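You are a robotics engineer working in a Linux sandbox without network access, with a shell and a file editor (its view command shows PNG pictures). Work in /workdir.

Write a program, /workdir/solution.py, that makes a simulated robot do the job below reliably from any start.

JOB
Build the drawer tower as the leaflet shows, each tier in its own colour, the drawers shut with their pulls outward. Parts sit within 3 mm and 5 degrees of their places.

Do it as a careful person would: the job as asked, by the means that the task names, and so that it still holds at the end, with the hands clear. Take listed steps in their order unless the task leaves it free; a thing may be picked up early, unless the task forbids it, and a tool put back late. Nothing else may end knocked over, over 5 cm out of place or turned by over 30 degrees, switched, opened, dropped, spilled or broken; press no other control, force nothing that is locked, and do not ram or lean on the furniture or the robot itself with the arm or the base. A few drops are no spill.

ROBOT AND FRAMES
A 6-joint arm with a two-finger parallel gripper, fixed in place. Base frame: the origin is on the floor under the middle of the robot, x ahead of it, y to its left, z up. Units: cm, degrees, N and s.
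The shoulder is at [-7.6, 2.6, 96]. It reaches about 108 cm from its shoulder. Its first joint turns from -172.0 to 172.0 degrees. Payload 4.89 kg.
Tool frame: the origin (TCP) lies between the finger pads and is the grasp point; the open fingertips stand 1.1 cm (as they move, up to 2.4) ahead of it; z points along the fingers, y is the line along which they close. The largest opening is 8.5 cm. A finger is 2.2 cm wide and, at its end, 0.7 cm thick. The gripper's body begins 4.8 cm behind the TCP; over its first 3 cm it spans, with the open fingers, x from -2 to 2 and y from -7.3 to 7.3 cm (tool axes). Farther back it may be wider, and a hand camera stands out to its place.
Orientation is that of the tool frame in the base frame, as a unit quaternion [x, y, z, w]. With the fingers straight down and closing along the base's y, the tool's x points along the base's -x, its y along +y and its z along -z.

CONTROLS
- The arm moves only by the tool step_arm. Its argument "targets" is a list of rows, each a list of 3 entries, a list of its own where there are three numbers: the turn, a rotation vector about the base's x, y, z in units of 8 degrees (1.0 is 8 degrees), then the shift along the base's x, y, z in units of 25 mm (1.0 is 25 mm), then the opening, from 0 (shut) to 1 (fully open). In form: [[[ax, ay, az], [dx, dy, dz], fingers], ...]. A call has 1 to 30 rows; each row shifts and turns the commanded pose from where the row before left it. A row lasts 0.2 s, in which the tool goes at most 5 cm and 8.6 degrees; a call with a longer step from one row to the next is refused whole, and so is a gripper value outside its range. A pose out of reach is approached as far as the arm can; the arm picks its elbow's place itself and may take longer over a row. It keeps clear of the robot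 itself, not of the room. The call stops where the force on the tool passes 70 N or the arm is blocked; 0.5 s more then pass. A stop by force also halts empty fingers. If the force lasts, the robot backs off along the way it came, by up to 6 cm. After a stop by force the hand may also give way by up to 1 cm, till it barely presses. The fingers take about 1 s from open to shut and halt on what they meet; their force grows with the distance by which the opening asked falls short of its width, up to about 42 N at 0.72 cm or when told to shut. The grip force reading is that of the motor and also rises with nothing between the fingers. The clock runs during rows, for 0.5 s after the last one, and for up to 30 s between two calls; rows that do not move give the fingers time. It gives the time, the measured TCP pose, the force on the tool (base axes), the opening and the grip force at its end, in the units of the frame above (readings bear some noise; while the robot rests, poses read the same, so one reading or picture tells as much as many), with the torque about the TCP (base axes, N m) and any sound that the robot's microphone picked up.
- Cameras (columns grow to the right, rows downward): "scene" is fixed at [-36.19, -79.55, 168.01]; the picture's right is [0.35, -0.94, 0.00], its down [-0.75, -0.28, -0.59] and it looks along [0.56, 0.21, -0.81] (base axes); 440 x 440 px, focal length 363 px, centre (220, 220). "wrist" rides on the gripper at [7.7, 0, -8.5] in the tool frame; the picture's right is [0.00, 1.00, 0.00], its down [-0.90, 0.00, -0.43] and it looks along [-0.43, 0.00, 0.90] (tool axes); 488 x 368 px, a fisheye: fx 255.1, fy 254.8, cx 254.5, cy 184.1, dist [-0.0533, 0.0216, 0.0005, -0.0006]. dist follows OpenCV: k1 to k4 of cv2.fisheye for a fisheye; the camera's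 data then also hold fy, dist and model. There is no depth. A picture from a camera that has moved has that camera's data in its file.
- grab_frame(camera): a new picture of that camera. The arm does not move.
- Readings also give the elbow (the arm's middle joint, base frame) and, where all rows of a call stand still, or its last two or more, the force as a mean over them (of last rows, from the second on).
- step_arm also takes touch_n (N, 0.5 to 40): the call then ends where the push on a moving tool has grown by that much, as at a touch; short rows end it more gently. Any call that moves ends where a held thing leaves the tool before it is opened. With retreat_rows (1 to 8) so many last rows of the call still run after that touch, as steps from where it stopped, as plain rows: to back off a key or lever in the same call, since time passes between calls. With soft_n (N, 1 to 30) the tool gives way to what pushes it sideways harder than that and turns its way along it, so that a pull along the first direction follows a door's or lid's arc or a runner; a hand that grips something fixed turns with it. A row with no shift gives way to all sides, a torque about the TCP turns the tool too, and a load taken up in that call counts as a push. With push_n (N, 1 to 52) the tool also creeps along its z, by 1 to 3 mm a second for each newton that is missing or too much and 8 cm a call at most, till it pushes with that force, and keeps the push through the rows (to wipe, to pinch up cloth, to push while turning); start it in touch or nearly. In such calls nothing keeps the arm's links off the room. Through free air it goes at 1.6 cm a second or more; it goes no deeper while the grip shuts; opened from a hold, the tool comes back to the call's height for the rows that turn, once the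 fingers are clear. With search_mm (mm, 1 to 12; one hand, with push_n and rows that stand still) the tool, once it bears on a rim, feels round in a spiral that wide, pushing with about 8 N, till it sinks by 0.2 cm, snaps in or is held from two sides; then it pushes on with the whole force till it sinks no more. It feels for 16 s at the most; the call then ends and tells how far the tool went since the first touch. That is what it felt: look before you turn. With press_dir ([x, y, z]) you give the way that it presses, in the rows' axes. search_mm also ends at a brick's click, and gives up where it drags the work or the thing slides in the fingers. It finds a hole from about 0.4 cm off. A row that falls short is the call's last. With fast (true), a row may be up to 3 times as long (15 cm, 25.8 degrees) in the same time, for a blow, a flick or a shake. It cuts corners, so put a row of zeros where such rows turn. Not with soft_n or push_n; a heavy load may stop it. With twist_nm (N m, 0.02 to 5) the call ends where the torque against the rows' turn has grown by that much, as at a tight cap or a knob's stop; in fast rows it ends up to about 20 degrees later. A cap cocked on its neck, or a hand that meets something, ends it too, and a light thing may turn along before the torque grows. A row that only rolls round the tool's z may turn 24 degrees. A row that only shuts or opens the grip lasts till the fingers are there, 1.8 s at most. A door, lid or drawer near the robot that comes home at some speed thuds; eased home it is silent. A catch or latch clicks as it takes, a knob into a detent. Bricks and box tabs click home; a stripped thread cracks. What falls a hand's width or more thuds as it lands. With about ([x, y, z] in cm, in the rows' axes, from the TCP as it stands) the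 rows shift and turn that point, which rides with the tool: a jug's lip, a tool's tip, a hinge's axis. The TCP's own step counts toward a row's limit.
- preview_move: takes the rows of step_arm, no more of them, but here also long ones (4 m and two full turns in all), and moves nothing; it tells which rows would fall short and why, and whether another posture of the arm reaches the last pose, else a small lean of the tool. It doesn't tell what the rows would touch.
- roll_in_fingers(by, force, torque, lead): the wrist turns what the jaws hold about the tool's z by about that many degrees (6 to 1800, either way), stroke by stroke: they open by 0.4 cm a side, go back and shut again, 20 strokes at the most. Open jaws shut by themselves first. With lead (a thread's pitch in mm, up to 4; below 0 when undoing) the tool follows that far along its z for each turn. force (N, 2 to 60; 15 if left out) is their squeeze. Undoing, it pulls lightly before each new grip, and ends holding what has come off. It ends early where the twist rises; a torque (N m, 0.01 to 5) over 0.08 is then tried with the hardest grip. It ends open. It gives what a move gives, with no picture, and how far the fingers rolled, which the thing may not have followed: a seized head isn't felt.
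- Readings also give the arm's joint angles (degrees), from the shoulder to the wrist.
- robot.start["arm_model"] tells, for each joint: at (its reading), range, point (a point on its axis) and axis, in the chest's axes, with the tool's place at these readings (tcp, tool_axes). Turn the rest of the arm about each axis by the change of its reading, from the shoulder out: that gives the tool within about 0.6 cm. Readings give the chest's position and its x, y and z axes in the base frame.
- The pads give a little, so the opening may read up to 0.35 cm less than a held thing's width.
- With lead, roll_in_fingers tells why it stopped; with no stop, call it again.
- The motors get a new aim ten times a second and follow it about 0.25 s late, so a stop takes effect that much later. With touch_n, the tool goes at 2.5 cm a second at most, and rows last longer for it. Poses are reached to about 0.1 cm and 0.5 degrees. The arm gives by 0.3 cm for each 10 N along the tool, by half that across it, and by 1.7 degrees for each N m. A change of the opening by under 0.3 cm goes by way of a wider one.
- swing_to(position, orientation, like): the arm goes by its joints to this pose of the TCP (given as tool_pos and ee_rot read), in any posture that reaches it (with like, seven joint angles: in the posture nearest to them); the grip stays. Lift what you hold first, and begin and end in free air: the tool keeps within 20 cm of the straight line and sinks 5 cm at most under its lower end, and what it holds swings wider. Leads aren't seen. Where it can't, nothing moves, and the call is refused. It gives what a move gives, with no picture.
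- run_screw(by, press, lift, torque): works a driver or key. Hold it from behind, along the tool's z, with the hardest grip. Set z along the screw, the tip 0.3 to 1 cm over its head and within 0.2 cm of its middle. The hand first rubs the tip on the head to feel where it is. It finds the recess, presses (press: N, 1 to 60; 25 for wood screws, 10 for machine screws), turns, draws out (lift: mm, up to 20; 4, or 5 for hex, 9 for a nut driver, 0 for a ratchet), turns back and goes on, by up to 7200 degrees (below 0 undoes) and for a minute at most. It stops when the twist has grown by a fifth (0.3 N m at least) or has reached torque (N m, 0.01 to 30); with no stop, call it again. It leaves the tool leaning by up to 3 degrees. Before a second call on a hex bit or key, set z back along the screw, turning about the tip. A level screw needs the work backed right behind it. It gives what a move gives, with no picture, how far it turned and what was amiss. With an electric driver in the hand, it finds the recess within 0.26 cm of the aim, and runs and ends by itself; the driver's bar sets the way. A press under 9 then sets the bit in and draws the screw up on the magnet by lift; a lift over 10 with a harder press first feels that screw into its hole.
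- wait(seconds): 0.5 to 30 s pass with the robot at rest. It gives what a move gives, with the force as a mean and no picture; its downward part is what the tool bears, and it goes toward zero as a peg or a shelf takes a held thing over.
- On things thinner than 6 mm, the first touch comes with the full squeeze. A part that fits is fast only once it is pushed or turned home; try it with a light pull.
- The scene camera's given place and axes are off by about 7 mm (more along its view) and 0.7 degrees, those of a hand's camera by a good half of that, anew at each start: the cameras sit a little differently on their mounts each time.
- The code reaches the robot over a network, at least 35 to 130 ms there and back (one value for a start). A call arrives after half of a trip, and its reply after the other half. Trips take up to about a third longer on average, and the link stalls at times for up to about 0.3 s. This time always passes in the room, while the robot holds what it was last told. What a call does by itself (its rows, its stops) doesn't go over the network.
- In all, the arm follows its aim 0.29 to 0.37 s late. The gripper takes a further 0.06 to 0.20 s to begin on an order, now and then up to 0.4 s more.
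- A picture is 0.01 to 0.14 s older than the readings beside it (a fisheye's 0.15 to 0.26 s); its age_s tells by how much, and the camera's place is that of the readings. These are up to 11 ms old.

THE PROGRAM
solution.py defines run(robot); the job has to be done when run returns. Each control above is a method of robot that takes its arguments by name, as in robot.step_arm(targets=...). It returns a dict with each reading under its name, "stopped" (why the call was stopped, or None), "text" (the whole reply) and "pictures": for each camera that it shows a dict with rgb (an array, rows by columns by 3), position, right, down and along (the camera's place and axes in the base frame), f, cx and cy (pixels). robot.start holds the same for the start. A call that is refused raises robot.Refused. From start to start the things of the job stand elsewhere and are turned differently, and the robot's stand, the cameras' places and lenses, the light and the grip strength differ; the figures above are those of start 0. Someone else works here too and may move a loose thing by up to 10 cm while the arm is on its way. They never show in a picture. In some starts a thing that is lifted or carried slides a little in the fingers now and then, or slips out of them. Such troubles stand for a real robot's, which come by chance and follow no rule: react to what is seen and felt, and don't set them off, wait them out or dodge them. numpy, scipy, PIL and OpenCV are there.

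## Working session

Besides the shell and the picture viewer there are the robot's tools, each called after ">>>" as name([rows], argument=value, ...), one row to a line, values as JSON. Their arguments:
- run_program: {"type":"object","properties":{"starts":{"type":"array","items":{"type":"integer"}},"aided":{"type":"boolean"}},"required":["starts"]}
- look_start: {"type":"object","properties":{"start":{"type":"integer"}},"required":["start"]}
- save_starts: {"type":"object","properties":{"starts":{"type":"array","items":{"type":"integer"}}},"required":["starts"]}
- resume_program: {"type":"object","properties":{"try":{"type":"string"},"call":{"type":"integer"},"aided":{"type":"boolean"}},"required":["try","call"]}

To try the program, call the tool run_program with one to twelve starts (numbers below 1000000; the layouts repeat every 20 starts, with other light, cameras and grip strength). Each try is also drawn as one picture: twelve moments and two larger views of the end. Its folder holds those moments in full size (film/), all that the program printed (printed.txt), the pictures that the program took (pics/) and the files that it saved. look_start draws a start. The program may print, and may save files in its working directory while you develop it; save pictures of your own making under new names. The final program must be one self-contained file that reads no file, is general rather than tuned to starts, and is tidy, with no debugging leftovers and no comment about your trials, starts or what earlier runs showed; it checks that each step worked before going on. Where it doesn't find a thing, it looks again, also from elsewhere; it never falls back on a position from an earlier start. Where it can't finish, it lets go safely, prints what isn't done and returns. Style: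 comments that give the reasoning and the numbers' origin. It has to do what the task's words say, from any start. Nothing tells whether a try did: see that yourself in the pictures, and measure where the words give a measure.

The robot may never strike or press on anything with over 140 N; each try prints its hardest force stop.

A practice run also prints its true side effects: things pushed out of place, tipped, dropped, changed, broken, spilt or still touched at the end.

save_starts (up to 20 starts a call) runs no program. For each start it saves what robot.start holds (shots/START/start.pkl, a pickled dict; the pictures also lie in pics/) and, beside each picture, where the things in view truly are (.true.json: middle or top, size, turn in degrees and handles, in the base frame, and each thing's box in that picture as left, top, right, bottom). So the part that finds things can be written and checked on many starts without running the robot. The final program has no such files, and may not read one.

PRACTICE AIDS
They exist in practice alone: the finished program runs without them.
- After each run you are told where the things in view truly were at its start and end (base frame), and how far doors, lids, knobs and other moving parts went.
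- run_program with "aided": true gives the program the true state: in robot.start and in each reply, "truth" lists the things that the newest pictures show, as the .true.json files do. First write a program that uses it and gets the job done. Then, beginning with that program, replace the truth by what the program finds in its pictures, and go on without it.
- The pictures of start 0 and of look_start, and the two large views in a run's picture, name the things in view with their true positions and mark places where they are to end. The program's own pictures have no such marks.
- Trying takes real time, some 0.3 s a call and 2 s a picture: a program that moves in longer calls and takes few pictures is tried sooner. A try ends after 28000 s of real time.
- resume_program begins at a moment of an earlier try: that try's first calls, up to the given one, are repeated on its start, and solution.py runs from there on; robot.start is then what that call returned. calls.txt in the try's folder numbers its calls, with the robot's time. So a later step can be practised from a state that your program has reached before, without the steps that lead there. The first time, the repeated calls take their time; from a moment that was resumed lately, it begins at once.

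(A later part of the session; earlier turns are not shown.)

```bash
cd /workdir; ls; wc -l src/*.py; cat build.sh
```

```text
__pycache__
build.sh
dev
g.py
mont.py
old
pics
res.sh
runs
shots
solution.py
src
st
st2
start0
tab.py
v
     4 src/05_log.py
   126 src/10_geometry.py
   162 src/20_shapes.py
   105 src/30_robot_model.py
   395 src/40_vision.py
   242 src/50_finding.py
   106 src/55_paths.py
   112 src/60_arm.py
    84 src/65_grips.py
   283 src/70_surveyor.py
   127 src/75_planner.py
   473 src/80_builder.py
    12 src/90_run.py
  2231 total
#!/bin/sh
# ./build.sh [dev files]: practice builds append development hooks
cd /workdir && cat src/*.py "$@" > solution.py && python -m py_compile solution.py
```

```bash
cd /workdir; cat src/10_geometry.py src/20_shapes.py src/05_log.py
```

```text
import collections
import copy
import functools
import itertools

import cv2
import numpy as np
from scipy.spatial import cKDTree
from scipy.spatial.transform import Rotation


class Trouble(Exception):
    """A step did not work out; the text says what was seen or felt."""


# ---------------------------------------------------------------------------
# Poses are 4 x 4 matrices, lengths are in cm and angles in degrees.
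# ---------------------------------------------------------------------------

def shift(x=0.0, y=0.0, z=0.0):
    T = np.eye(4)
    T[:3, 3] = x, y, z
    return T


def turn(x=0.0, y=0.0, z=0.0):
    """The pose that turns by this rotation vector."""
    T = np.eye(4)
    T[:3, :3] = cv2.Rodrigues(np.radians([x, y, z]))[0]
    return T


def inverse(T):
    return np.linalg.inv(T)


def carry(T, points):
    return np.asarray(points) @ T[:3, :3].T + T[:3, 3]


def carry_balls(T, balls):
    return np.c_[carry(T, balls[:, :3]), balls[:, 3]]


def twist(six):
    return shift(*six[:3]) @ turn(*six[3:])


def untwist(T):
    return np.r_[T[:3, 3], Rotation.from_matrix(T[:3, :3]).as_rotvec(degrees=True)]


def between(A, B):
    """Shift and turn, both in the base's axes, that lead from pose A to pose B."""
    return np.r_[B[:3, 3] - A[:3, 3], untwist(B @ inverse(A))[3:]]


def nudged(A, step):
    return shift(*(A[:3, 3] + step[:3])) @ turn(*step[3:]) @ shift(*-A[:3, 3]) @ A


def blend(A, B, share):
    return nudged(A, between(A, B) * share)


def yaw_of(T):
    return np.degrees(np.arctan2(T[1, 0], T[0, 0]))


def tilt_of(T):
    return np.degrees(np.arccos(np.clip(T[2, 2], -1, 1)))


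def wrap(angle):
    return (angle + 180) % 360 - 180


def length(v):
    return float(np.linalg.norm(v))


def pointing(heading, lean=0.0):
    """Tool pointing down, its camera looking toward `heading`; the fingers lean that way too."""
    return turn(z=heading) @ turn(y=180 - lean)


def ray_blocked(eye, points, boxes):
    """For each point: does one of the boxes (n x 2 x 3: low, high corner) hide it from the eye?"""
    rays = points - eye
    rays[np.abs(rays) < 1e-9] = 1e-9
    near, far = np.zeros((len(points), len(boxes))), np.ones((len(points), len(boxes)))
    for a in range(3):
        t0, t1 = ((boxes[:, side, a] - eye[a]) / rays[:, a, None] for side in (0, 1))
        near, far = np.maximum(near, np.minimum(t0, t1)), np.minimum(far, np.maximum(t0, t1))
    return (near < far).any(1)


def box_distance(points, boxes):
    """Distance of each point from the nearest box, negative inside it."""
    over = np.abs(points[:, None] - boxes.mean(1)) - (boxes[:, 1] - boxes[:, 0]) / 2
    return (np.linalg.norm(np.maximum(over, 0), axis=2) + np.minimum(over.max(2), 0)).min(1)


def balls_in(boxes, largest):
    """Balls (x, y, z, radius) that line the boxes, for collision checks."""
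    out = []
    for low, high in boxes:
        radius = min(largest, (high - low).min() / 2)
        counts = np.ceil((high - low - 2 * radius) / (1.5 * largest) - 1e-6).astype(int) + 1
        index = np.indices(counts).reshape(3, -1).T
        index = index[((index == 0) | (index == counts - 1)).any(1)]
        centres = low + radius + index / np.maximum(counts - 1, 1) * (high - low - 2 * radius)
        out.append(np.c_[centres, np.full(len(centres), radius)])
    return np.vstack(out)


def mirrored(boxes, axis):
    """The boxes (x0, x1, y0, y1, z0, z1) and their mirror images along an axis."""
    out = []
    for box in boxes:
        image = list(box)
        image[2 * axis:2 * axis + 2] = -box[2 * axis + 1], -box[2 * axis]
        out += [tuple(box), tuple(image)]
    return out


# ---------------------------------------------------------------------------
# The kit. Sizes were measured by fitting these models to close pictures from
# many sides. Each part's x runs across the tower, y to its back and z up.
# ---------------------------------------------------------------------------

class Shape:
    """A solid made of boxes, less `cut`, plus `extra`, with points along its edges.

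    With `taper`, its foot is narrower than its top by that share.
    """

    SPACING = 0.3

    def __init__(self, solid, cut=(), extra=(), taper=0.0):
        spans = np.array([*solid, *cut, *extra], float).reshape(-1, 3, 2)
        self.grid = [np.unique(spans[:, a].round(3)) for a in range(3)]
        cells = np.stack(np.meshgrid(*[(g[1:] + g[:-1]) / 2 for g in self.grid], indexing="ij"), -1)
        self.filled = np.zeros(cells.shape[:3], bool)
        for i, span in enumerate(spans):
            inside = ((cells > span[:, 0]) & (cells < span[:, 1])).all(-1)
            self.filled[inside] = not len(solid) <= i < len(solid) + len(cut)
        self.boxes = self._merge_cells()
        self.low, self.high = self.boxes[:, 0].min(0), self.boxes[:, 1].max(0)
        self.outline = np.array([[self.low, self.high]])
        self.middle, self.radius = (self.low + self.high) / 2, length(self.high - self.low) / 2
        self.corners = np.array(list(itertools.product(*zip(self.low, self.high))))
        self.balls = balls_in(self.outline, 0.7)
        self._trace_edges()
        self.probes = self.points + 0.012 * self.outward    # just outside the boxes, to tell which points are hidden
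        self.points[:, :2] *= 1 - taper * (1 - self.points[:, 2:] / self.high[2])
        self._spot_faces()

    def _merge_cells(self):
        left, boxes = self.filled.copy(), []
        while left.any():
            low = np.argwhere(left)[0]
            high = low + 1
            for a in range(3):
                step = np.eye(3, dtype=int)[a]
                while high[a] < left.shape[a] and self.filled[tuple(map(slice, low, high + step))].all():
                    high = high + step
            left[tuple(map(slice, low, high))] = False
            boxes.append([[self.grid[a][end[a]] for a in range(3)] for end in (low, high)])
        return np.array(boxes)

    def _trace_edges(self):
        """A grid line is an outer edge where one of its four cells is filled, an inner one with three."""
        rows, padded = [], np.pad(self.filled, 1)
        for a in range(3):
            b, c = (a + 1) % 3, (a + 2) % 3
            cells = padded.transpose(a, b, c)[1:-1]
            for j, k in itertools.product(range(len(self.grid[b])), range(len(self.grid[c]))):
                first = 0
                for four, run in itertools.groupby(map(tuple, cells[:, j:j + 2, k:k + 2].reshape(-1, 4))):
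                    last = first + len(list(run))
                    begin, end = self.grid[a][first] + 0.1, self.grid[a][last] - 0.1   # corners are blurred
                    first = last
                    if sum(four) not in (1, 3) or end - begin < 0.07:
                        continue
                    outer = sum(four) == 1
                    odd = four.index(outer)
                    point, outward = np.zeros(3), np.zeros(3)
                    point[[b, c]] = self.grid[b][j], self.grid[c][k]
                    outward[[b, c]] = (np.array([odd // 2, odd % 2]) * 2 - 1) * (-1 if outer else 1)
                    count = max(1, int((end - begin) / self.SPACING))
                    for i in range(count):
                        point[a] = begin + (i + 0.5) / count * (end - begin)
                        rows.append([*point, *np.eye(3)[a], *outward, outer, a * 10000 + j * 100 + k])
        rows = np.array(rows)
        self.points, self.along, self.outward = rows[:, :3], rows[:, 3:6], rows[:, 6:9]
        self.outer = rows[:, 9] > 0
        _, self.line, counts = np.unique(rows[:, 10], return_inverse=True, return_counts=True)
        self.rarity = counts[self.line] ** -0.7     # short edges tell parts apart; long ones are everywhere

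    def _spot_faces(self):
        """Points just off the surface, to read the part's colour at."""
        spots = []
        for low, high in self.boxes:
            counts = np.maximum(1, ((high - low) / 1.2).astype(int))
            for a, side in itertools.product(range(3), (0, 1)):
                axes = [low[i] + (np.arange(counts[i]) + 0.5) / counts[i] * (high - low)[i] for i in range(3)]
                axes[a] = [high[a] + 0.02 if side else low[a] - 0.02]
                spots += itertools.product(*axes)
        spots = np.array(spots)
        self.spots = spots[box_distance(spots, self.boxes) > 0.01]


TABLE = 75.0        # height of the table's top
TRAY = 0.5          # the floor of the kit's trays lies this much higher
PLATE = 0.8         # thickness of base, decks and top
FEET = 0.2          # under the base
WALL = 4.6          # clear height of a tier
TIER = PLATE + WALL
ROUNDED = 0.03      # edges are rounded, so they appear this much lower
FACE = PLATE - ROUNDED
SIDE_X = 6.55       # middle of the side panels' slots
GROOVE_X = 2.0      # middle of the wide drawer's grooves


def slots(*middles):
    return mirrored(mirrored([(6.25, 6.85, y - 0.65, y + 0.65, -1, 1) for y in middles], 0), 1)


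def drawer(half, extra=()):
    """Origin under the middle of the box; the pull points to -y."""
    return Shape([(-half, half, -4.65, 4.65, 0, 4.2 - ROUNDED), (-1.27, 1.27, -5.97, -4.65, 2.28, 2.67)],
                 [(0.24 - half, half - 0.24, -4.42, 4.42, 0.28, 5)], extra)


FLOOR = (-7.15, 7.15, -5, 5, 0, FACE)
BACK = (-6.02, 6.02, 4.63, 5, FACE, 5.3 - ROUNDED)
RIBS = mirrored(mirrored([(x - 0.1, x + 0.1, 4.0, 4.42, 0.28, 3.35)
                          for x in (GROOVE_X - 0.32, GROOVE_X + 0.32)], 0), 1)
SHAPES = {
    "base": Shape([FLOOR, BACK], slots(1.4)),
    "deck": Shape([FLOOR, BACK, (-0.05, 0.05, -4.3, 4.63, FACE, 1.1)], slots(1.4, 3.6)),
    "top": Shape([FLOOR, (-5.82, 5.82, -4.61, 4.61, FACE, 2.4 - ROUNDED)],
                 slots(3.6) + [(-5.5, 0.69, -4.3, 4.3, FACE, 3), (1.03, 5.5, -4.3, -0.46, FACE, 3),
                               (1.03, 5.5, -0.12, 4.3, FACE, 3)]),
    # A side's origin lies under its body, between the lower tabs. The tabs are chamfered, so they look slimmer.
    "side": Shape([(-0.435, 0.435, -4.95, 4.95, 0, WALL - ROUNDED)]
                  + mirrored([(-0.18, 0.18, 3.02, 4.06, WALL - ROUNDED, WALL + 0.68), (-0.2, 0.2, 0.85, 1.95, -0.7, 0)], 1)),
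    "divider": Shape([(-0.14, 0.14, -4.3, 4.3, 0, 3.68)]),
    "wide drawer": drawer(5.94, RIBS),
    "small drawer": drawer(2.86),
    # The cup's upright corners are well rounded, so they are cut back.
    "cup": Shape([(-2.12, 2.12, -2.12, 2.12, 0, 6.2 - ROUNDED)],
                 [(-1.89, 1.89, -1.89, 1.89, 0.25, 7)] + mirrored(mirrored([(2, 3, 2, 3, -1, 7)], 0), 1), taper=0.08),
    # An A3 sheet, with 1.5 cm to spare all round for the scene camera's error.
    "leaflet": Shape([(-22.5, 22.5, -1.5, 3, 0, 31.2)]),
}

# What the kit holds, in the order in which it is looked for: large and hard to mistake first.
# A deck's few edges would also fit the top, but not the other way round.
KIT = [("base", "pink", 1), ("top", "blue", 1), ("deck", "blue", 1), ("deck", "white", 1),
       ("wide drawer", "pink", 1), ("small drawer", "blue", 2), ("small drawer", "white", 2),
       ("cup", "pink", 1), ("side", "blue", 2), ("side", "white", 2), ("side", "pink", 2),
       ("divider", "yellow", 2)]

RACKED = {"side": 3.6, "divider": 3.0}      # these cannot stand by themselves and come in racks, so far apart

# Turns about z that leave a part looking and fitting the same.
ALIKE = {"side": (0, 180), "divider": (0, 180), "cup": (0, 90, 180, 270)}


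class Part:
    def __init__(self, kind, colour, pose):
        self.kind, self.colour, self.shape, self.pose = kind, colour, SHAPES[kind], pose
        self.facing = 0.0       # how much speaks for this end being the front
        self.place = None       # in the tower's frame, once it is built in

    def __str__(self):
        return f"{self.colour} {self.kind}"

    @property
    def middle(self):
        return carry(self.pose, self.shape.middle)

    def at(self, pose):
        return Part(self.kind, self.colour, pose)


def log(*a):
    print(*a, file=open("log.txt", "a"))
```

```bash
cd /workdir; cat src/30_robot_model.py src/40_vision.py
```

```text
# ---------------------------------------------------------------------------
# The robot's own shape and joints.
# ---------------------------------------------------------------------------

WIDEST = 8.5


def tip_ahead(gap):
    """How far the fingertips stand ahead of the TCP: they swing on 5.68 cm links (1.1 open, 2.4 shut)."""
    return np.sqrt(5.68 ** 2 - (gap / 2 - 0.55) ** 2) - 3.21


def finger_boxes(gap):
    """Pads, fingers and their links in the tool frame."""
    half, tip = gap / 2, tip_ahead(gap)
    boxes = [(-1.1, 1.1, half, half + 0.75, tip - 3.75, tip),
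             (-0.8, 0.8, half + 0.7, half + 1.25, tip - 3.75, tip - 1.5)]
    swing = np.radians(46 * (1 - gap / WIDEST) - 7)
    crank = 3.06 + 3.17 * np.cos(swing), -8.35 + 3.17 * np.sin(swing)
    inner, outer = (half + 0.77, tip - 4.45), (half + 2.57, tip - 5.1)
    for begin, end, width in (((1.32, -7.75), inner, 1.95), (inner, outer, 1.35), (outer, crank, 1.1)):
        boxes += [(-width, width, y - 0.55, y + 0.55, z - 0.55, z + 0.55) for y, z in np.linspace(begin, end, 6)]
    return as_corners(mirrored(boxes, 1))


def as_corners(boxes):
    return np.array(boxes, float).reshape(-1, 3, 2).transpose(0, 2, 1)


PALM = as_corners([(-2, 2, -4.2, 4.2, -9, -4.8), (-3.2, 3.2, -4.2, 4.2, -10, -7.8), (-3.9, 3.9, -4.2, 4.2, -19, -10)])
CAMERA_CASE = as_corners([(3.9, 10.8, -2.6, 2.6, -14, -7.0)])


@functools.cache
def hand_balls(gap):
    """The fingers' balls come first."""
    return np.vstack([balls_in(finger_boxes(gap), 0.55), balls_in(np.vstack([PALM, CAMERA_CASE]), 1.2)])


class Kinematics:
    """The arm with its elbow up and its wrist ahead, the posture that reaches farthest."""

    def __init__(self, start):
        model = start["arm_model"]
        point, axis = np.array(model["point"]), np.array(model["axis"])
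        self.hub = point[0] + start["chest position"]

        def across(a, b):
            return length(np.cross(point[b] - point[a], axis[a]))
        self.upper, self.fore, self.wrist = across(1, 3), across(3, 4), across(6, 5)
        self.offset = (point[5] - point[0]) @ axis[1]
        self.hand = (model["tcp"] - point[5]) @ axis[6]
        # Keep off the joints' ends, the stretched elbow and the wrist's straight positions.
        self.limits = np.delete(np.array(model["range"]), 2, 0) + [4, -4]
        self.limits[2, 0], self.limits[4] = 10, (25, 155)
        self.limits[0, 0] = -108    # preview_move shows the arm meeting the robot's body from -109 on

    def polar(self, point):
        d = np.asarray(point)[:2] - self.hub[:2]
        return length(d), np.degrees(np.arctan2(d[1], d[0]))

    def spot(self, radius, bearing, height):
        return np.r_[self.hub[:2] + radius * turn(z=bearing)[:2, 0], height]

    def joints(self, T):
        """The six joint angles for a tool pose, or None out of reach."""
        z = T[:3, 2]
        centre = T[:3, 3] - self.hand * z - self.hub
        radius = length(centre[:2])
        if radius < 28:     # the hand would come near the robot's own column
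            return None
        q1 = np.arctan2(centre[1], centre[0]) - np.arcsin(self.offset / radius)
        ahead, side = np.array([np.cos(q1), np.sin(q1), 0]), np.array([-np.sin(q1), np.cos(q1), 0])
        link = np.cross(z, side)
        link /= max(length(link), 1e-9)
        end = centre - self.wrist * link
        r, h = end @ ahead, end[2]
        bend = (r * r + h * h - self.upper ** 2 - self.fore ** 2) / (2 * self.upper * self.fore)
        if abs(bend) > 1:
            return None
        q3 = np.arccos(bend)
        q2 = np.arctan2(r, h) - np.arctan2(self.fore * np.sin(q3), self.upper + self.fore * bend)
        q4 = q2 + q3 - np.arctan2(-link[2], link @ ahead)
        q5 = np.arccos(np.clip(z @ side, -1, 1))
        q6 = np.arctan2(link @ T[:3, 1], -link @ T[:3, 0])
        q = np.degrees([q1, q2, q3, q4, q5, q6])
        return q if (q >= self.limits[:, 0]).all() and (q <= self.limits[:, 1]).all() else None

    def frames(self, q):
        """Elbow, forearm's end, wrist's middle and tool, as poses."""
        elbow = shift(*self.hub) @ turn(z=q[0]) @ turn(y=q[1]) @ shift(z=self.upper) @ turn(y=q[2])
        end = elbow @ shift(z=self.fore) @ turn(y=-q[3])
        centre = end @ shift(self.wrist, self.offset) @ turn(x=90 - q[4]) @ turn(y=180)
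        return elbow, end, centre, centre @ turn(z=q[5]) @ shift(z=self.hand)

    def tool(self, q):
        return self.frames(q)[3]

    def link_balls(self, q):
        elbow, end, centre, _ = self.frames(q)
        path = [elbow[:3, 3], end[:3, 3], carry(end, [0, self.offset, 0]), centre[:3, 3]]
        points = np.vstack([np.linspace(a, b, n) for a, b, n in zip(path, path[1:], (10, 4, 3))])
        return np.c_[points, np.full(len(points), 6.0)]     # the joints' housings are 12 cm thick at most


# ---------------------------------------------------------------------------
# Measuring: the models' edges are fitted to the edges in the hand camera's pictures.
# ---------------------------------------------------------------------------

class View:
    """One picture. `mount` is shared by all views of a camera: its error on its mount."""

    PALM_ROWS = 45      # the palm takes up so many of the hand camera's lowest rows

    def __init__(self, picture, mount, tool=None, gap=WIDEST):
        self.lens, self.tool, self.mount = picture, tool, mount
        self.given = shift(*picture["position"])
        self.given[:3, :3] = Rotation.from_matrix(
            np.column_stack([picture["right"], picture["down"], picture["along"]])).as_matrix()
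        rgb = picture["rgb"].astype(np.float32)
        self.image = cv2.GaussianBlur(rgb * (0.8 / np.percentile(rgb.max(2), 90)), (0, 0), 0.6)
        self.hand = np.vstack([finger_boxes(gap), PALM - [0, 0, 0.8]]) + [[[-0.12], [0.12]]]    # the palm's rim is cut back
        self.nudge = np.eye(4)      # this picture's own small error of pose

    @property
    def camera(self):
        return self.given @ self.mount @ self.nudge

    def imagined_from(self, tool):
        """The same camera with the tool elsewhere, to tell what it would see."""
        view = copy.copy(self)
        view.tool, view.given = tool, tool @ inverse(self.tool) @ self.given
        return view

    def pixels(self, local):
        """Pinhole or fisheye projection of points in the camera's frame."""
        lens = self.lens
        if "dist" not in lens:
            return local[:, :2] / local[:, 2:].clip(1e-6) * lens["f"] + [lens["cx"], lens["cy"]]
        off = np.hypot(local[:, 0], local[:, 1]) + 1e-9
        angle = np.arctan2(off, local[:, 2])
        scale = angle * np.polyval([*lens["dist"][::-1], 1], angle ** 2) / off
        return local[:, :2] * scale[:, None] * [lens["f"], lens["fy"]] + [lens["cx"], lens["cy"]]

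    def uncovered(self):
        """1 for the pixels that the hand leaves free."""
        free = np.ones(self.image.shape[:2], np.float32)
        if self.tool is not None:
            for low, high in self.hand:
                corners = carry(inverse(self.given) @ self.tool, list(itertools.product(*zip(low, high))))
                if corners[:, 2].min() > 1:
                    cv2.fillConvexPoly(free, cv2.convexHull(self.pixels(corners).astype(np.int32)), 0)
            free[-self.PALM_ROWS:] = 0      # too near for its corners to give its outline
        return cv2.erode(free, np.ones((15, 15)))

    def project(self, points):
        """Pixels of base-frame points, and which lie in the picture, clear of its black rim."""
        local = carry(inverse(self.camera), points)
        uv = self.pixels(local)
        inside = ((uv > 5) & (uv < np.array(self.image.shape[1::-1]) - 6)).all(1)
        return uv, inside & (local[:, 2] > 0.6 * np.linalg.norm(local, axis=1))

    def visible(self, points, parts):
        """Which points are in the picture and hidden by neither the hand nor one of the parts."""
        seen, eye = self.project(points)[1], self.camera[:3, 3]
        solids = [] if self.tool is None else [(self.tool, self.hand)]
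        if seen.any():
            middle = points[seen].mean(0)
            spread, ray = np.linalg.norm(points[seen] - middle, axis=1).max(), middle - eye
            for part in parts:
                share = np.clip((part.middle - eye) @ ray / (ray @ ray), 0, 1)
                if length(eye + share * ray - part.middle) < spread + part.shape.radius:
                    solids.append((part.pose, part.shape.boxes))
        for pose, boxes in solids:
            back = inverse(pose)
            seen[seen] = ~ray_blocked(carry(back, eye), carry(back, points[seen]), boxes)
        return seen

    def colours(self, uv):
        uv = uv.astype(np.float32)
        return cv2.remap(self.image, uv[..., 0], uv[..., 1], cv2.INTER_CUBIC, borderMode=cv2.BORDER_REPLICATE)


class Edges:
    """The edge points of some parts that one view should show."""

    CLEAR = 0.07    # a change of colour per pixel from which on an edge counts in full

    def __init__(self, view, parts, others):
        self.view, self.parts, self.picked = view, parts, []
        for part in parts:
            shape = part.shape
            # Farther than 20 cm, every second point will do.
            every = 1 if length(part.middle - view.camera[:3, 3]) < 20 else 2
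            index = np.arange(0, len(shape.points), every)
            points = carry(part.pose, shape.probes[index])
            keep = view.visible(points, [*parts, *others])
            if part.kind == "divider":      # the holder hides its lower half
                keep &= points[:, 2] > TABLE + 2.6
            self.picked.append(index[keep])
        self.count = sum(map(len, self.picked))
        if self.count:
            self.place()
            self._weigh()

    def gather(self, value):
        return np.concatenate([value(part)[index] for part, index in zip(self.parts, self.picked)])

    def place(self):
        """Where the points fall now, and how many pixels they move across their edge per cm."""
        self.points = self.gather(lambda p: carry(p.pose, p.shape.points))
        along = self.gather(lambda p: p.shape.along @ p.pose[:3, :3].T)
        camera = self.view.camera
        local = carry(inverse(camera), self.points)
        self.uv = self.view.pixels(local)
        slope = np.stack([self.view.pixels(local + 1e-3 * camera[a, :3]) - self.uv for a in range(3)], 2) * 1e3
        tangent = np.einsum("nij,nj->ni", slope, along)
        self.stretch = np.linalg.norm(tangent, axis=1) + 1e-9
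        self.tangent = tangent / self.stretch[:, None]
        self.normal = self.tangent[:, ::-1] * [-1, 1]
        self.gain = np.einsum("ni,nij->nj", self.normal, slope)

    def _weigh(self):
        """Inner edges are faint, edges seen end-on say little, and close pairs blur into one."""
        self.weight = np.where(self.gather(lambda p: p.shape.outer), 1, 0.3)
        self.weight *= np.minimum(1, self.stretch / np.linalg.norm(self.gain, axis=1).clip(1e-6) * 1.3)
        line = self.gather(lambda p: p.shape.line + 1e5 * self.parts.index(p))
        a, b = cKDTree(self.uv).query_pairs(4.5, output_type="ndarray").T
        close = ((line[a] != line[b]) & (np.abs((self.tangent[a] * self.tangent[b]).sum(1)) > 0.85)
                 & (np.abs(((self.uv[a] - self.uv[b]) * self.normal[a]).sum(1)) < 2.4))
        self.crowded = np.isin(np.arange(self.count), np.r_[a[close], b[close]])
        self.best = self.weight * np.where(self.crowded, 0.15, 1) / 0.4 ** 2     # a good point is within 0.4 px

    def jacobian(self, frame):
        """Pixels across the edge per cm and degree of a twist in `frame`."""
        R = frame[:3, :3]
        return np.c_[self.gain @ R, np.radians(np.cross(self.points - frame[:3, 3], self.gain) @ R)]

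    def profiles(self, reach):
        """The change of colour across each edge point, every half pixel up to `reach` pixels away."""
        steps = np.arange(-2 * reach - 1, 2 * reach + 2) / 2
        lines = self.uv[:, None] + self.normal[:, None] * steps[:, None]
        colour = sum(self.view.colours(lines + side * self.tangent[:, None]) for side in (-1.2, 0, 1.2)) / 3
        return np.linalg.norm(colour[:, 2:] - colour[:, :-2], axis=2)

    def match(self, reach):
        """For each point: the way to the likeliest edge in the picture, and how clear that is (0 to 1)."""
        change = self.profiles(reach + 1)
        steps = np.arange(1, change.shape[1] - 1) / 2 - reach - 1
        inner = change[:, 1:-1]
        score = ((inner >= change[:, :-2]) & (inner > change[:, 2:])) * np.sqrt(inner) * np.exp(-(steps / reach) ** 2 * 1.4)
        best, rows = score.argmax(1), np.arange(self.count)
        before, peak, after = (change[rows, best + i] for i in range(3))
        way = steps[best] + 0.25 * (before - after) / np.minimum(before - 2 * peak + after, -1e-9)
        return way, np.minimum(1, peak / self.CLEAR) * (score.max(1) > 0)

    def residuals(self, reach):
        """Ways to the edges with their least-squares weights."""
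        way, clear = self.match(reach)
        robust = np.clip(1 - (way / (0.8 * reach)) ** 2, 0, 1) ** 2
        return way, self.best * clear ** 2 * robust


def edges_of(parts, views, others):
    return [edges for edges in (Edges(view, parts, others) for view in views) if edges.count >= 8]


def move(parts, frame, six):
    """Move the parts as one by a twist in `frame`; returns the frame moved along."""
    moved = frame @ twist(six)
    for part in parts:
        part.pose = moved @ inverse(frame) @ part.pose
    return moved


def scan(parts, views, others, frame, spans):
    """Try all twists on a grid within `spans` and take the one that puts most points on edges.

    Thin walls have edges a few pixels apart, between which a plain fit would get caught.
    """
    found = edges_of(parts, views, others)
    if not found:
        return frame
    slopes = np.vstack([edges.jacobian(frame) for edges in found])
    reach = int(min(45, np.percentile(np.abs(slopes) @ spans, 80))) + 2
    change = np.vstack([edges.profiles(reach) for edges in found])
    weight = np.concatenate([edges.weight * np.where(edges.crowded, 0.5, 1) * edges.gather(lambda p: p.shape.rarity)
                             for edges in found])
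    gain = change / (change + Edges.CLEAR) * weight[:, None]
    every = len(gain) // 500 + 1
    gain, slopes = np.pad(gain[::every], ((0, 0), (1, 1))), slopes[::every]
    # One step of the grid moves the points by about 1.2 px, or more if the grid would be too large.
    steps = spans * np.sqrt((slopes ** 2).mean(0)) / 1.2
    while np.prod(2 * np.ceil(steps) + 1) > 20000:
        steps *= 0.9
    grid = np.stack(np.meshgrid(*[np.linspace(-s, s, 2 * int(np.ceil(n)) + 1) for s, n in zip(spans, steps)]), -1)
    grid = grid.reshape(-1, 6).astype(np.float32)
    scores = np.zeros(len(grid))
    for row, slope in zip(gain, slopes.astype(np.float32)):
        scores += row[np.clip((2 * (grid @ slope + reach) + 1.5).astype(int), 0, len(row) - 1)]
    scores *= 1 - 0.03 * (np.abs(grid) / np.maximum(spans, 1e-6)).max(1)    # in doubt, stay near
    return move(parts, frame, grid[scores.argmax()].astype(float))


def fit(parts, views, others, frame, sigmas, spans=None, reaches=(4, 3, 2, 2)):
    """Move the parts as one onto their edges. `sigmas` tell how far each twist in `frame` may be off."""
    prior, stiffness = frame, 1 / np.array(sigmas, float) ** 2
    if spans is not None:
        frame = scan(parts, views, others, frame, np.array(spans, float))
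    found = edges_of(parts, views, others)
    for reach in reaches:
        # Points share their errors in runs along an edge, so they count a fifth each.
        normal, right = np.diag(stiffness), -stiffness * untwist(inverse(prior) @ frame)
        for edges in found:
            edges.place()
            slopes, (way, weight) = edges.jacobian(frame), edges.residuals(reach)
            normal += 0.2 * slopes.T @ (slopes * weight[:, None])
            right += 0.2 * slopes.T @ (weight * way)
        frame = move(parts, frame, np.linalg.solve(normal, right))
    return np.sqrt(np.diag(np.linalg.inv(normal)))


def tally(parts, views, others):
    """How much of the parts' edges the pictures show within a pixel of its place, and how much they should."""
    hit = total = 0
    for edges in edges_of(parts, views, others):
        way, clear = edges.match(2)
        near = np.abs(way) < np.where(edges.crowded, 1.5, 1.0)
        weight = edges.weight * edges.gather(lambda p: p.shape.rarity)
        hit += (weight * near * np.clip(2.5 * clear - 0.35, 0, 1)).sum()
        total += weight.sum()
    return hit, total


def support(parts, views, others):
    hit, total = tally(parts, views, others)
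    return hit / (total + 0.5)


def steady_fit(parts, views, others):
    """Copies of standing parts, fitted as one but held near their known place."""
    trials = [part.at(part.pose) for part in parts]
    fit(trials, views, others, parts[0].pose, (0.1, 0.1, 1e-3, 1e-3, 1e-3, 0.4), reaches=(3, 2, 2))
    return trials


def nudge_of(parts, views, others):
    """The motion by which standing parts have been pushed out of their known place.

    A view that shows little of them can be fitted in many ways, so only a clearly better place counts.
    """
    frame, same, moved = parts[0].pose, steady_fit(parts, views, others), [part.at(part.pose) for part in parts]
    fit(moved, views, others, frame, (0.5, 0.5, 1e-3, 1e-3, 1e-3, 3), (0.8, 0.8, 0, 0, 0, 3))
    scores = support(same, views, others), support(moved, views, others)
    change = untwist(inverse(same[0].pose) @ moved[0].pose)
    clear = (np.abs(change) > (0.12, 0.12, 0.2, 1.2, 1.2, 1.2)).any() and scores[1] > scores[0] + 0.08
    log("  nudge", views[0].id, np.round(scores, 2), "MOVED", change[[0, 1, 5]]) if clear else None
    return moved[0].pose @ inverse(frame) if clear else np.eye(4)


def grip_frame(part, pads):
    """Axes at the pads' middle: y is the line along which they close, z the held part's own."""
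    frame = pads.copy()
    frame[:3, 2] = part.pose[:3, 2]
    frame[:3, 0] = np.cross(frame[:3, 1], frame[:3, 2])
    frame[:3, 1] = np.cross(frame[:3, 2], frame[:3, 0])
    frame[:3, :3] /= np.linalg.norm(frame[:3, :3], axis=0)
    return frame


def track_edgewise(part, view, frame):
    """Fit a side or divider in the fingers, from the pose in which it was taken. True if it has moved.

    The camera sees it edge-on, so only its few short cross edges tell how it lies in its own plane.
    """
    shape, reach = part.shape, 50
    view.before = part.pose  # log
    fit([part], [view], [], frame, (1e-3, 0.08, 1e-3, 0.5, 1e-3, 0.4), (0, 0.17, 0, 0, 0, 0), (3, 2, 2))
    cross = np.abs(shape.along[:, 0]) > 0.5
    corners, first = np.unique(shape.probes[cross] * (0, 1, 1), axis=0, return_index=True)
    seen = ~ray_blocked(carry(inverse(part.pose), view.camera[:3, 3]), corners, shape.boxes)
    points = carry(part.pose, corners[seen])
    uv = view.project(points)[0]
    columns = uv[:, None] + np.arange(-2 * reach - 1, 2 * reach + 2)[:, None] * [0, 0.5]
    colour = np.mean([view.colours(columns + [across, 0]) for across in np.linspace(-1, 1, 7) * 8 * shape.high[0]], 0)
    change = np.linalg.norm(colour[:, 2:] - colour[:, :-2], axis=2)
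    sharp = np.maximum(0, change - 0.8 * cv2.blur(change, (13, 1)))     # shadows change the colour slowly
    worth = sharp / (sharp + 0.012) * np.where(shape.outer[cross][first][seen], 1, 0.6)[:, None]
    if part.kind == "divider":      # it has three such edges at most, but nothing else has its colour
        own = colour_masks(colour[:, 1:-1])[part.colour]
        for end, inward in ((uv[:, 1].argmin(), 1), (uv[:, 1].argmax(), -1)):
            worth[end] += 1.5 * (np.convolve(own[end], inward * np.sign(np.arange(8, -9, -1)) / 8, "same"))
    worth *= columns[:, 1:-1, 1] < len(view.image) - view.PALM_ROWS

    loose = 0.8 + 1.2 * abs(carry(inverse(frame), part.middle)[0])      # held off balance, it pivots more
    farthest = 2.2 if part.kind == "side" else 1.2                      # beyond that it would have left the fingers
    aside, down, pivot = (axis.ravel() for axis in np.meshgrid(
        np.arange(-12, 13) / 40, np.arange(-0.2, farthest, 0.05), np.arange(-18, 19) / 6 * loose))
    local = carry(inverse(frame), points)
    flat = (local[:, 0] + 1j * local[:, 2]) * np.exp(-1j * np.radians(pivot))[:, None] + (aside - 1j * down)[:, None]
    moved = np.dstack([flat.real, np.broadcast_to(local[:, 1], flat.shape), flat.imag])
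    ways = view.project(carry(frame, moved.reshape(-1, 3)))[0][:, 1].reshape(flat.shape) - uv[:, 1]
    scores = worth[np.arange(len(uv)), np.round(2 * (ways + reach)).astype(int).clip(0, 4 * reach)].sum(1)
    # The edges are rounded, so a part that has not moved may seem 1.5 mm too high and a little turned.
    steady = (down < 0.06) & (np.abs(pivot) < 0.7)
    scores += 0.3 * steady - 0.15 * ((aside / 0.07) ** 2 + (pivot / loose) ** 2 + np.abs(down))
    best = scores.argmax()
    log("  edgewise", view.id, part, len(uv), round(scores[best], 1), np.array([aside[best], down[best], pivot[best]]), "" if steady[best] else "MOVED", untwist(inverse(view.before) @ part.pose)[[0, 4, 5]])
    six = np.array([aside[best], 0, -down[best], 0, pivot[best], 0])
    move([part], frame, six * (1, 0, 0, 0, 0, 0) if steady[best] else six)
    return not steady[best]


def track_held(part, view, others, frame, usual):
    """Fit any other part in the fingers, from the pose in which it was last seen and had the `usual` support.

    It can only slide down, pivot if it is held off balance and, if it is a plate that has slid, droop.
    """
    lever = carry(inverse(frame), part.middle)
    swing, droop = 2.5 * lever[0], -5 * np.sign(lever[1]) * (part.kind in ("base", "deck"))
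    steady = part.at(part.pose)
    fit([steady], [view], others, frame, (0.04, 0.05, 0.03, 0.4, 0.2, 0.3), reaches=(3, 2, 2))
    trials = [(support([steady], [view], others) + 0.05, steady)]
    slides = (0.2, 0.8, 1.4, 2.0) if trials[0][0] < usual else ()
    for slide, pivot in itertools.product(slides, (0, 1, 2) if abs(swing) > 2 else (0,)):
        there = frame @ shift(z=-slide) @ turn(droop * (slide > 1), pivot * swing)
        trial = part.at(there @ inverse(frame) @ part.pose)
        loose = 0.6 + abs(droop) * (slide > 1), 1 + abs(swing) / 2
        fit([trial], [view], others, there, (0.04 + abs(swing) / 80, 0.06 + loose[0] / 30, 0.4, *loose, 0.5),
            (abs(swing) / 80, 0, 0.35, loose[0] - 0.6, loose[1], 0))
        trials.append((support([trial], [view], others), trial))
    best = max(trials, key=lambda pair: pair[0])
    log("  held", view.id, part, round(usual, 2), round(trials[0][0] - .05, 2), round(best[0], 2), "" if best is trials[0] else "MOVED", untwist(inverse(frame) @ best[1].pose @ inverse(part.pose) @ frame))
    part.pose = best[1].pose


def colour_masks(rgb):
    """Which of the kit's colours each pixel has; wide enough for any of the cameras' casts."""
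    r, g, b = np.moveaxis(np.asarray(rgb, np.float32) + 0.02, -1, 0)
    most, least = np.maximum(np.maximum(r, g), b), np.minimum(np.minimum(r, g), b)
    return {"pink": (r > 1.3 * g) & (b > 1.05 * g) & (r > b),
            "blue": (b > 1.4 * r) & (g > 1.1 * r) & (b > g),
            "yellow": (g > 1.6 * b) & (r > 0.95 * g) & (r < 1.45 * g),
            "white": (most < 1.35 * least) & (most > 0.2),
            "bright": (most < 1.35 * least) * np.clip((most - 0.45) / 0.15, 0, 1)}


def colour_share(part, views, others):
    """The share of the part's visible surface that has its colour."""
    spots, hits = carry(part.pose, part.shape.spots), [False]
    if part.kind == "divider":
        spots = spots[spots[:, 2] > TABLE + 2.6]
    for view in views:
        seen = spots[view.visible(spots, [part, *others])]
        if len(seen):
            hits += list(colour_masks(view.colours(view.project(seen)[0][None]))[part.colour][0])
    return np.mean(hits)


def resting_frame(part):
    """Level axes at the part's middle, with y along the part's own."""
    along = part.pose[:3, 1 if abs(part.pose[2, 1]) < 0.7 else 2]
    return shift(*part.middle) @ turn(z=np.degrees(np.arctan2(-along[0], along[1])))


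def align(view, parts):
    """Search for the camera's error in this one view, so that no edge is taken for its neighbour."""
    trials = [part.at(part.pose) for part in parts]
    fit(trials, [view], [], shift(*np.mean([part.middle for part in parts], 0)),
        (1, 1, 0.5, 0.2, 0.2, 0.6), (1.3, 1.3, 0.6, 0, 0, 0), (3, 2, 2))
    view.nudge = inverse(view.given @ view.mount) @ parts[0].pose @ inverse(trials[0].pose) @ view.camera


def calibrate(parts, views, reaches, height_sigma):
    """Fit the camera's mounting error together with the resting parts' places, over many views."""
    mount, size = views[0].mount, 6 + 6 * (len(parts) + len(views))
    # The mount is off by some 4 mm and 0.4 degrees, a reading by 0.3 mm and 0.06 degrees.
    stiffness = 1 / np.r_[[0.5] * 3, [0.6] * 3, [5, 5, height_sigma, 1e-3, 1e-3, 20] * len(parts),
                          ([0.03] * 3 + [0.06] * 3) * len(views)] ** 2
    for reach in reaches:
        now = np.r_[untwist(mount), np.zeros(6 * len(parts)), *[untwist(view.nudge) for view in views]]
        normal, right = np.diag(stiffness), -stiffness * now
        for i, part in enumerate(parts):
            for edges in edges_of([part], views, [p for p in parts if p is not part]):
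                way, weight = edges.residuals(reach)
                if weight.sum() < 0.2 * edges.best.sum():       # the part was moved before or since this view
                    continue
                of_camera = -edges.jacobian(edges.view.camera)
                slopes = np.c_[of_camera, edges.jacobian(resting_frame(part)), of_camera]
                index = (6 * np.array([0, 1 + i, 1 + len(parts) + views.index(edges.view)])[:, None] + range(6)).ravel()
                normal[np.ix_(index, index)] += 0.2 * slopes.T @ (slopes * weight[:, None])
                right[index] += 0.2 * slopes.T @ (weight * way)
        step = np.linalg.solve(normal, right).reshape(size // 6, 6)
        mount[:] = mount @ twist(step[0])
        for part, six in zip(parts, step[1:]):
            move([part], resting_frame(part), six)
        for view, six in zip(views, step[1 + len(parts):]):
            view.nudge = view.nudge @ twist(six)
```

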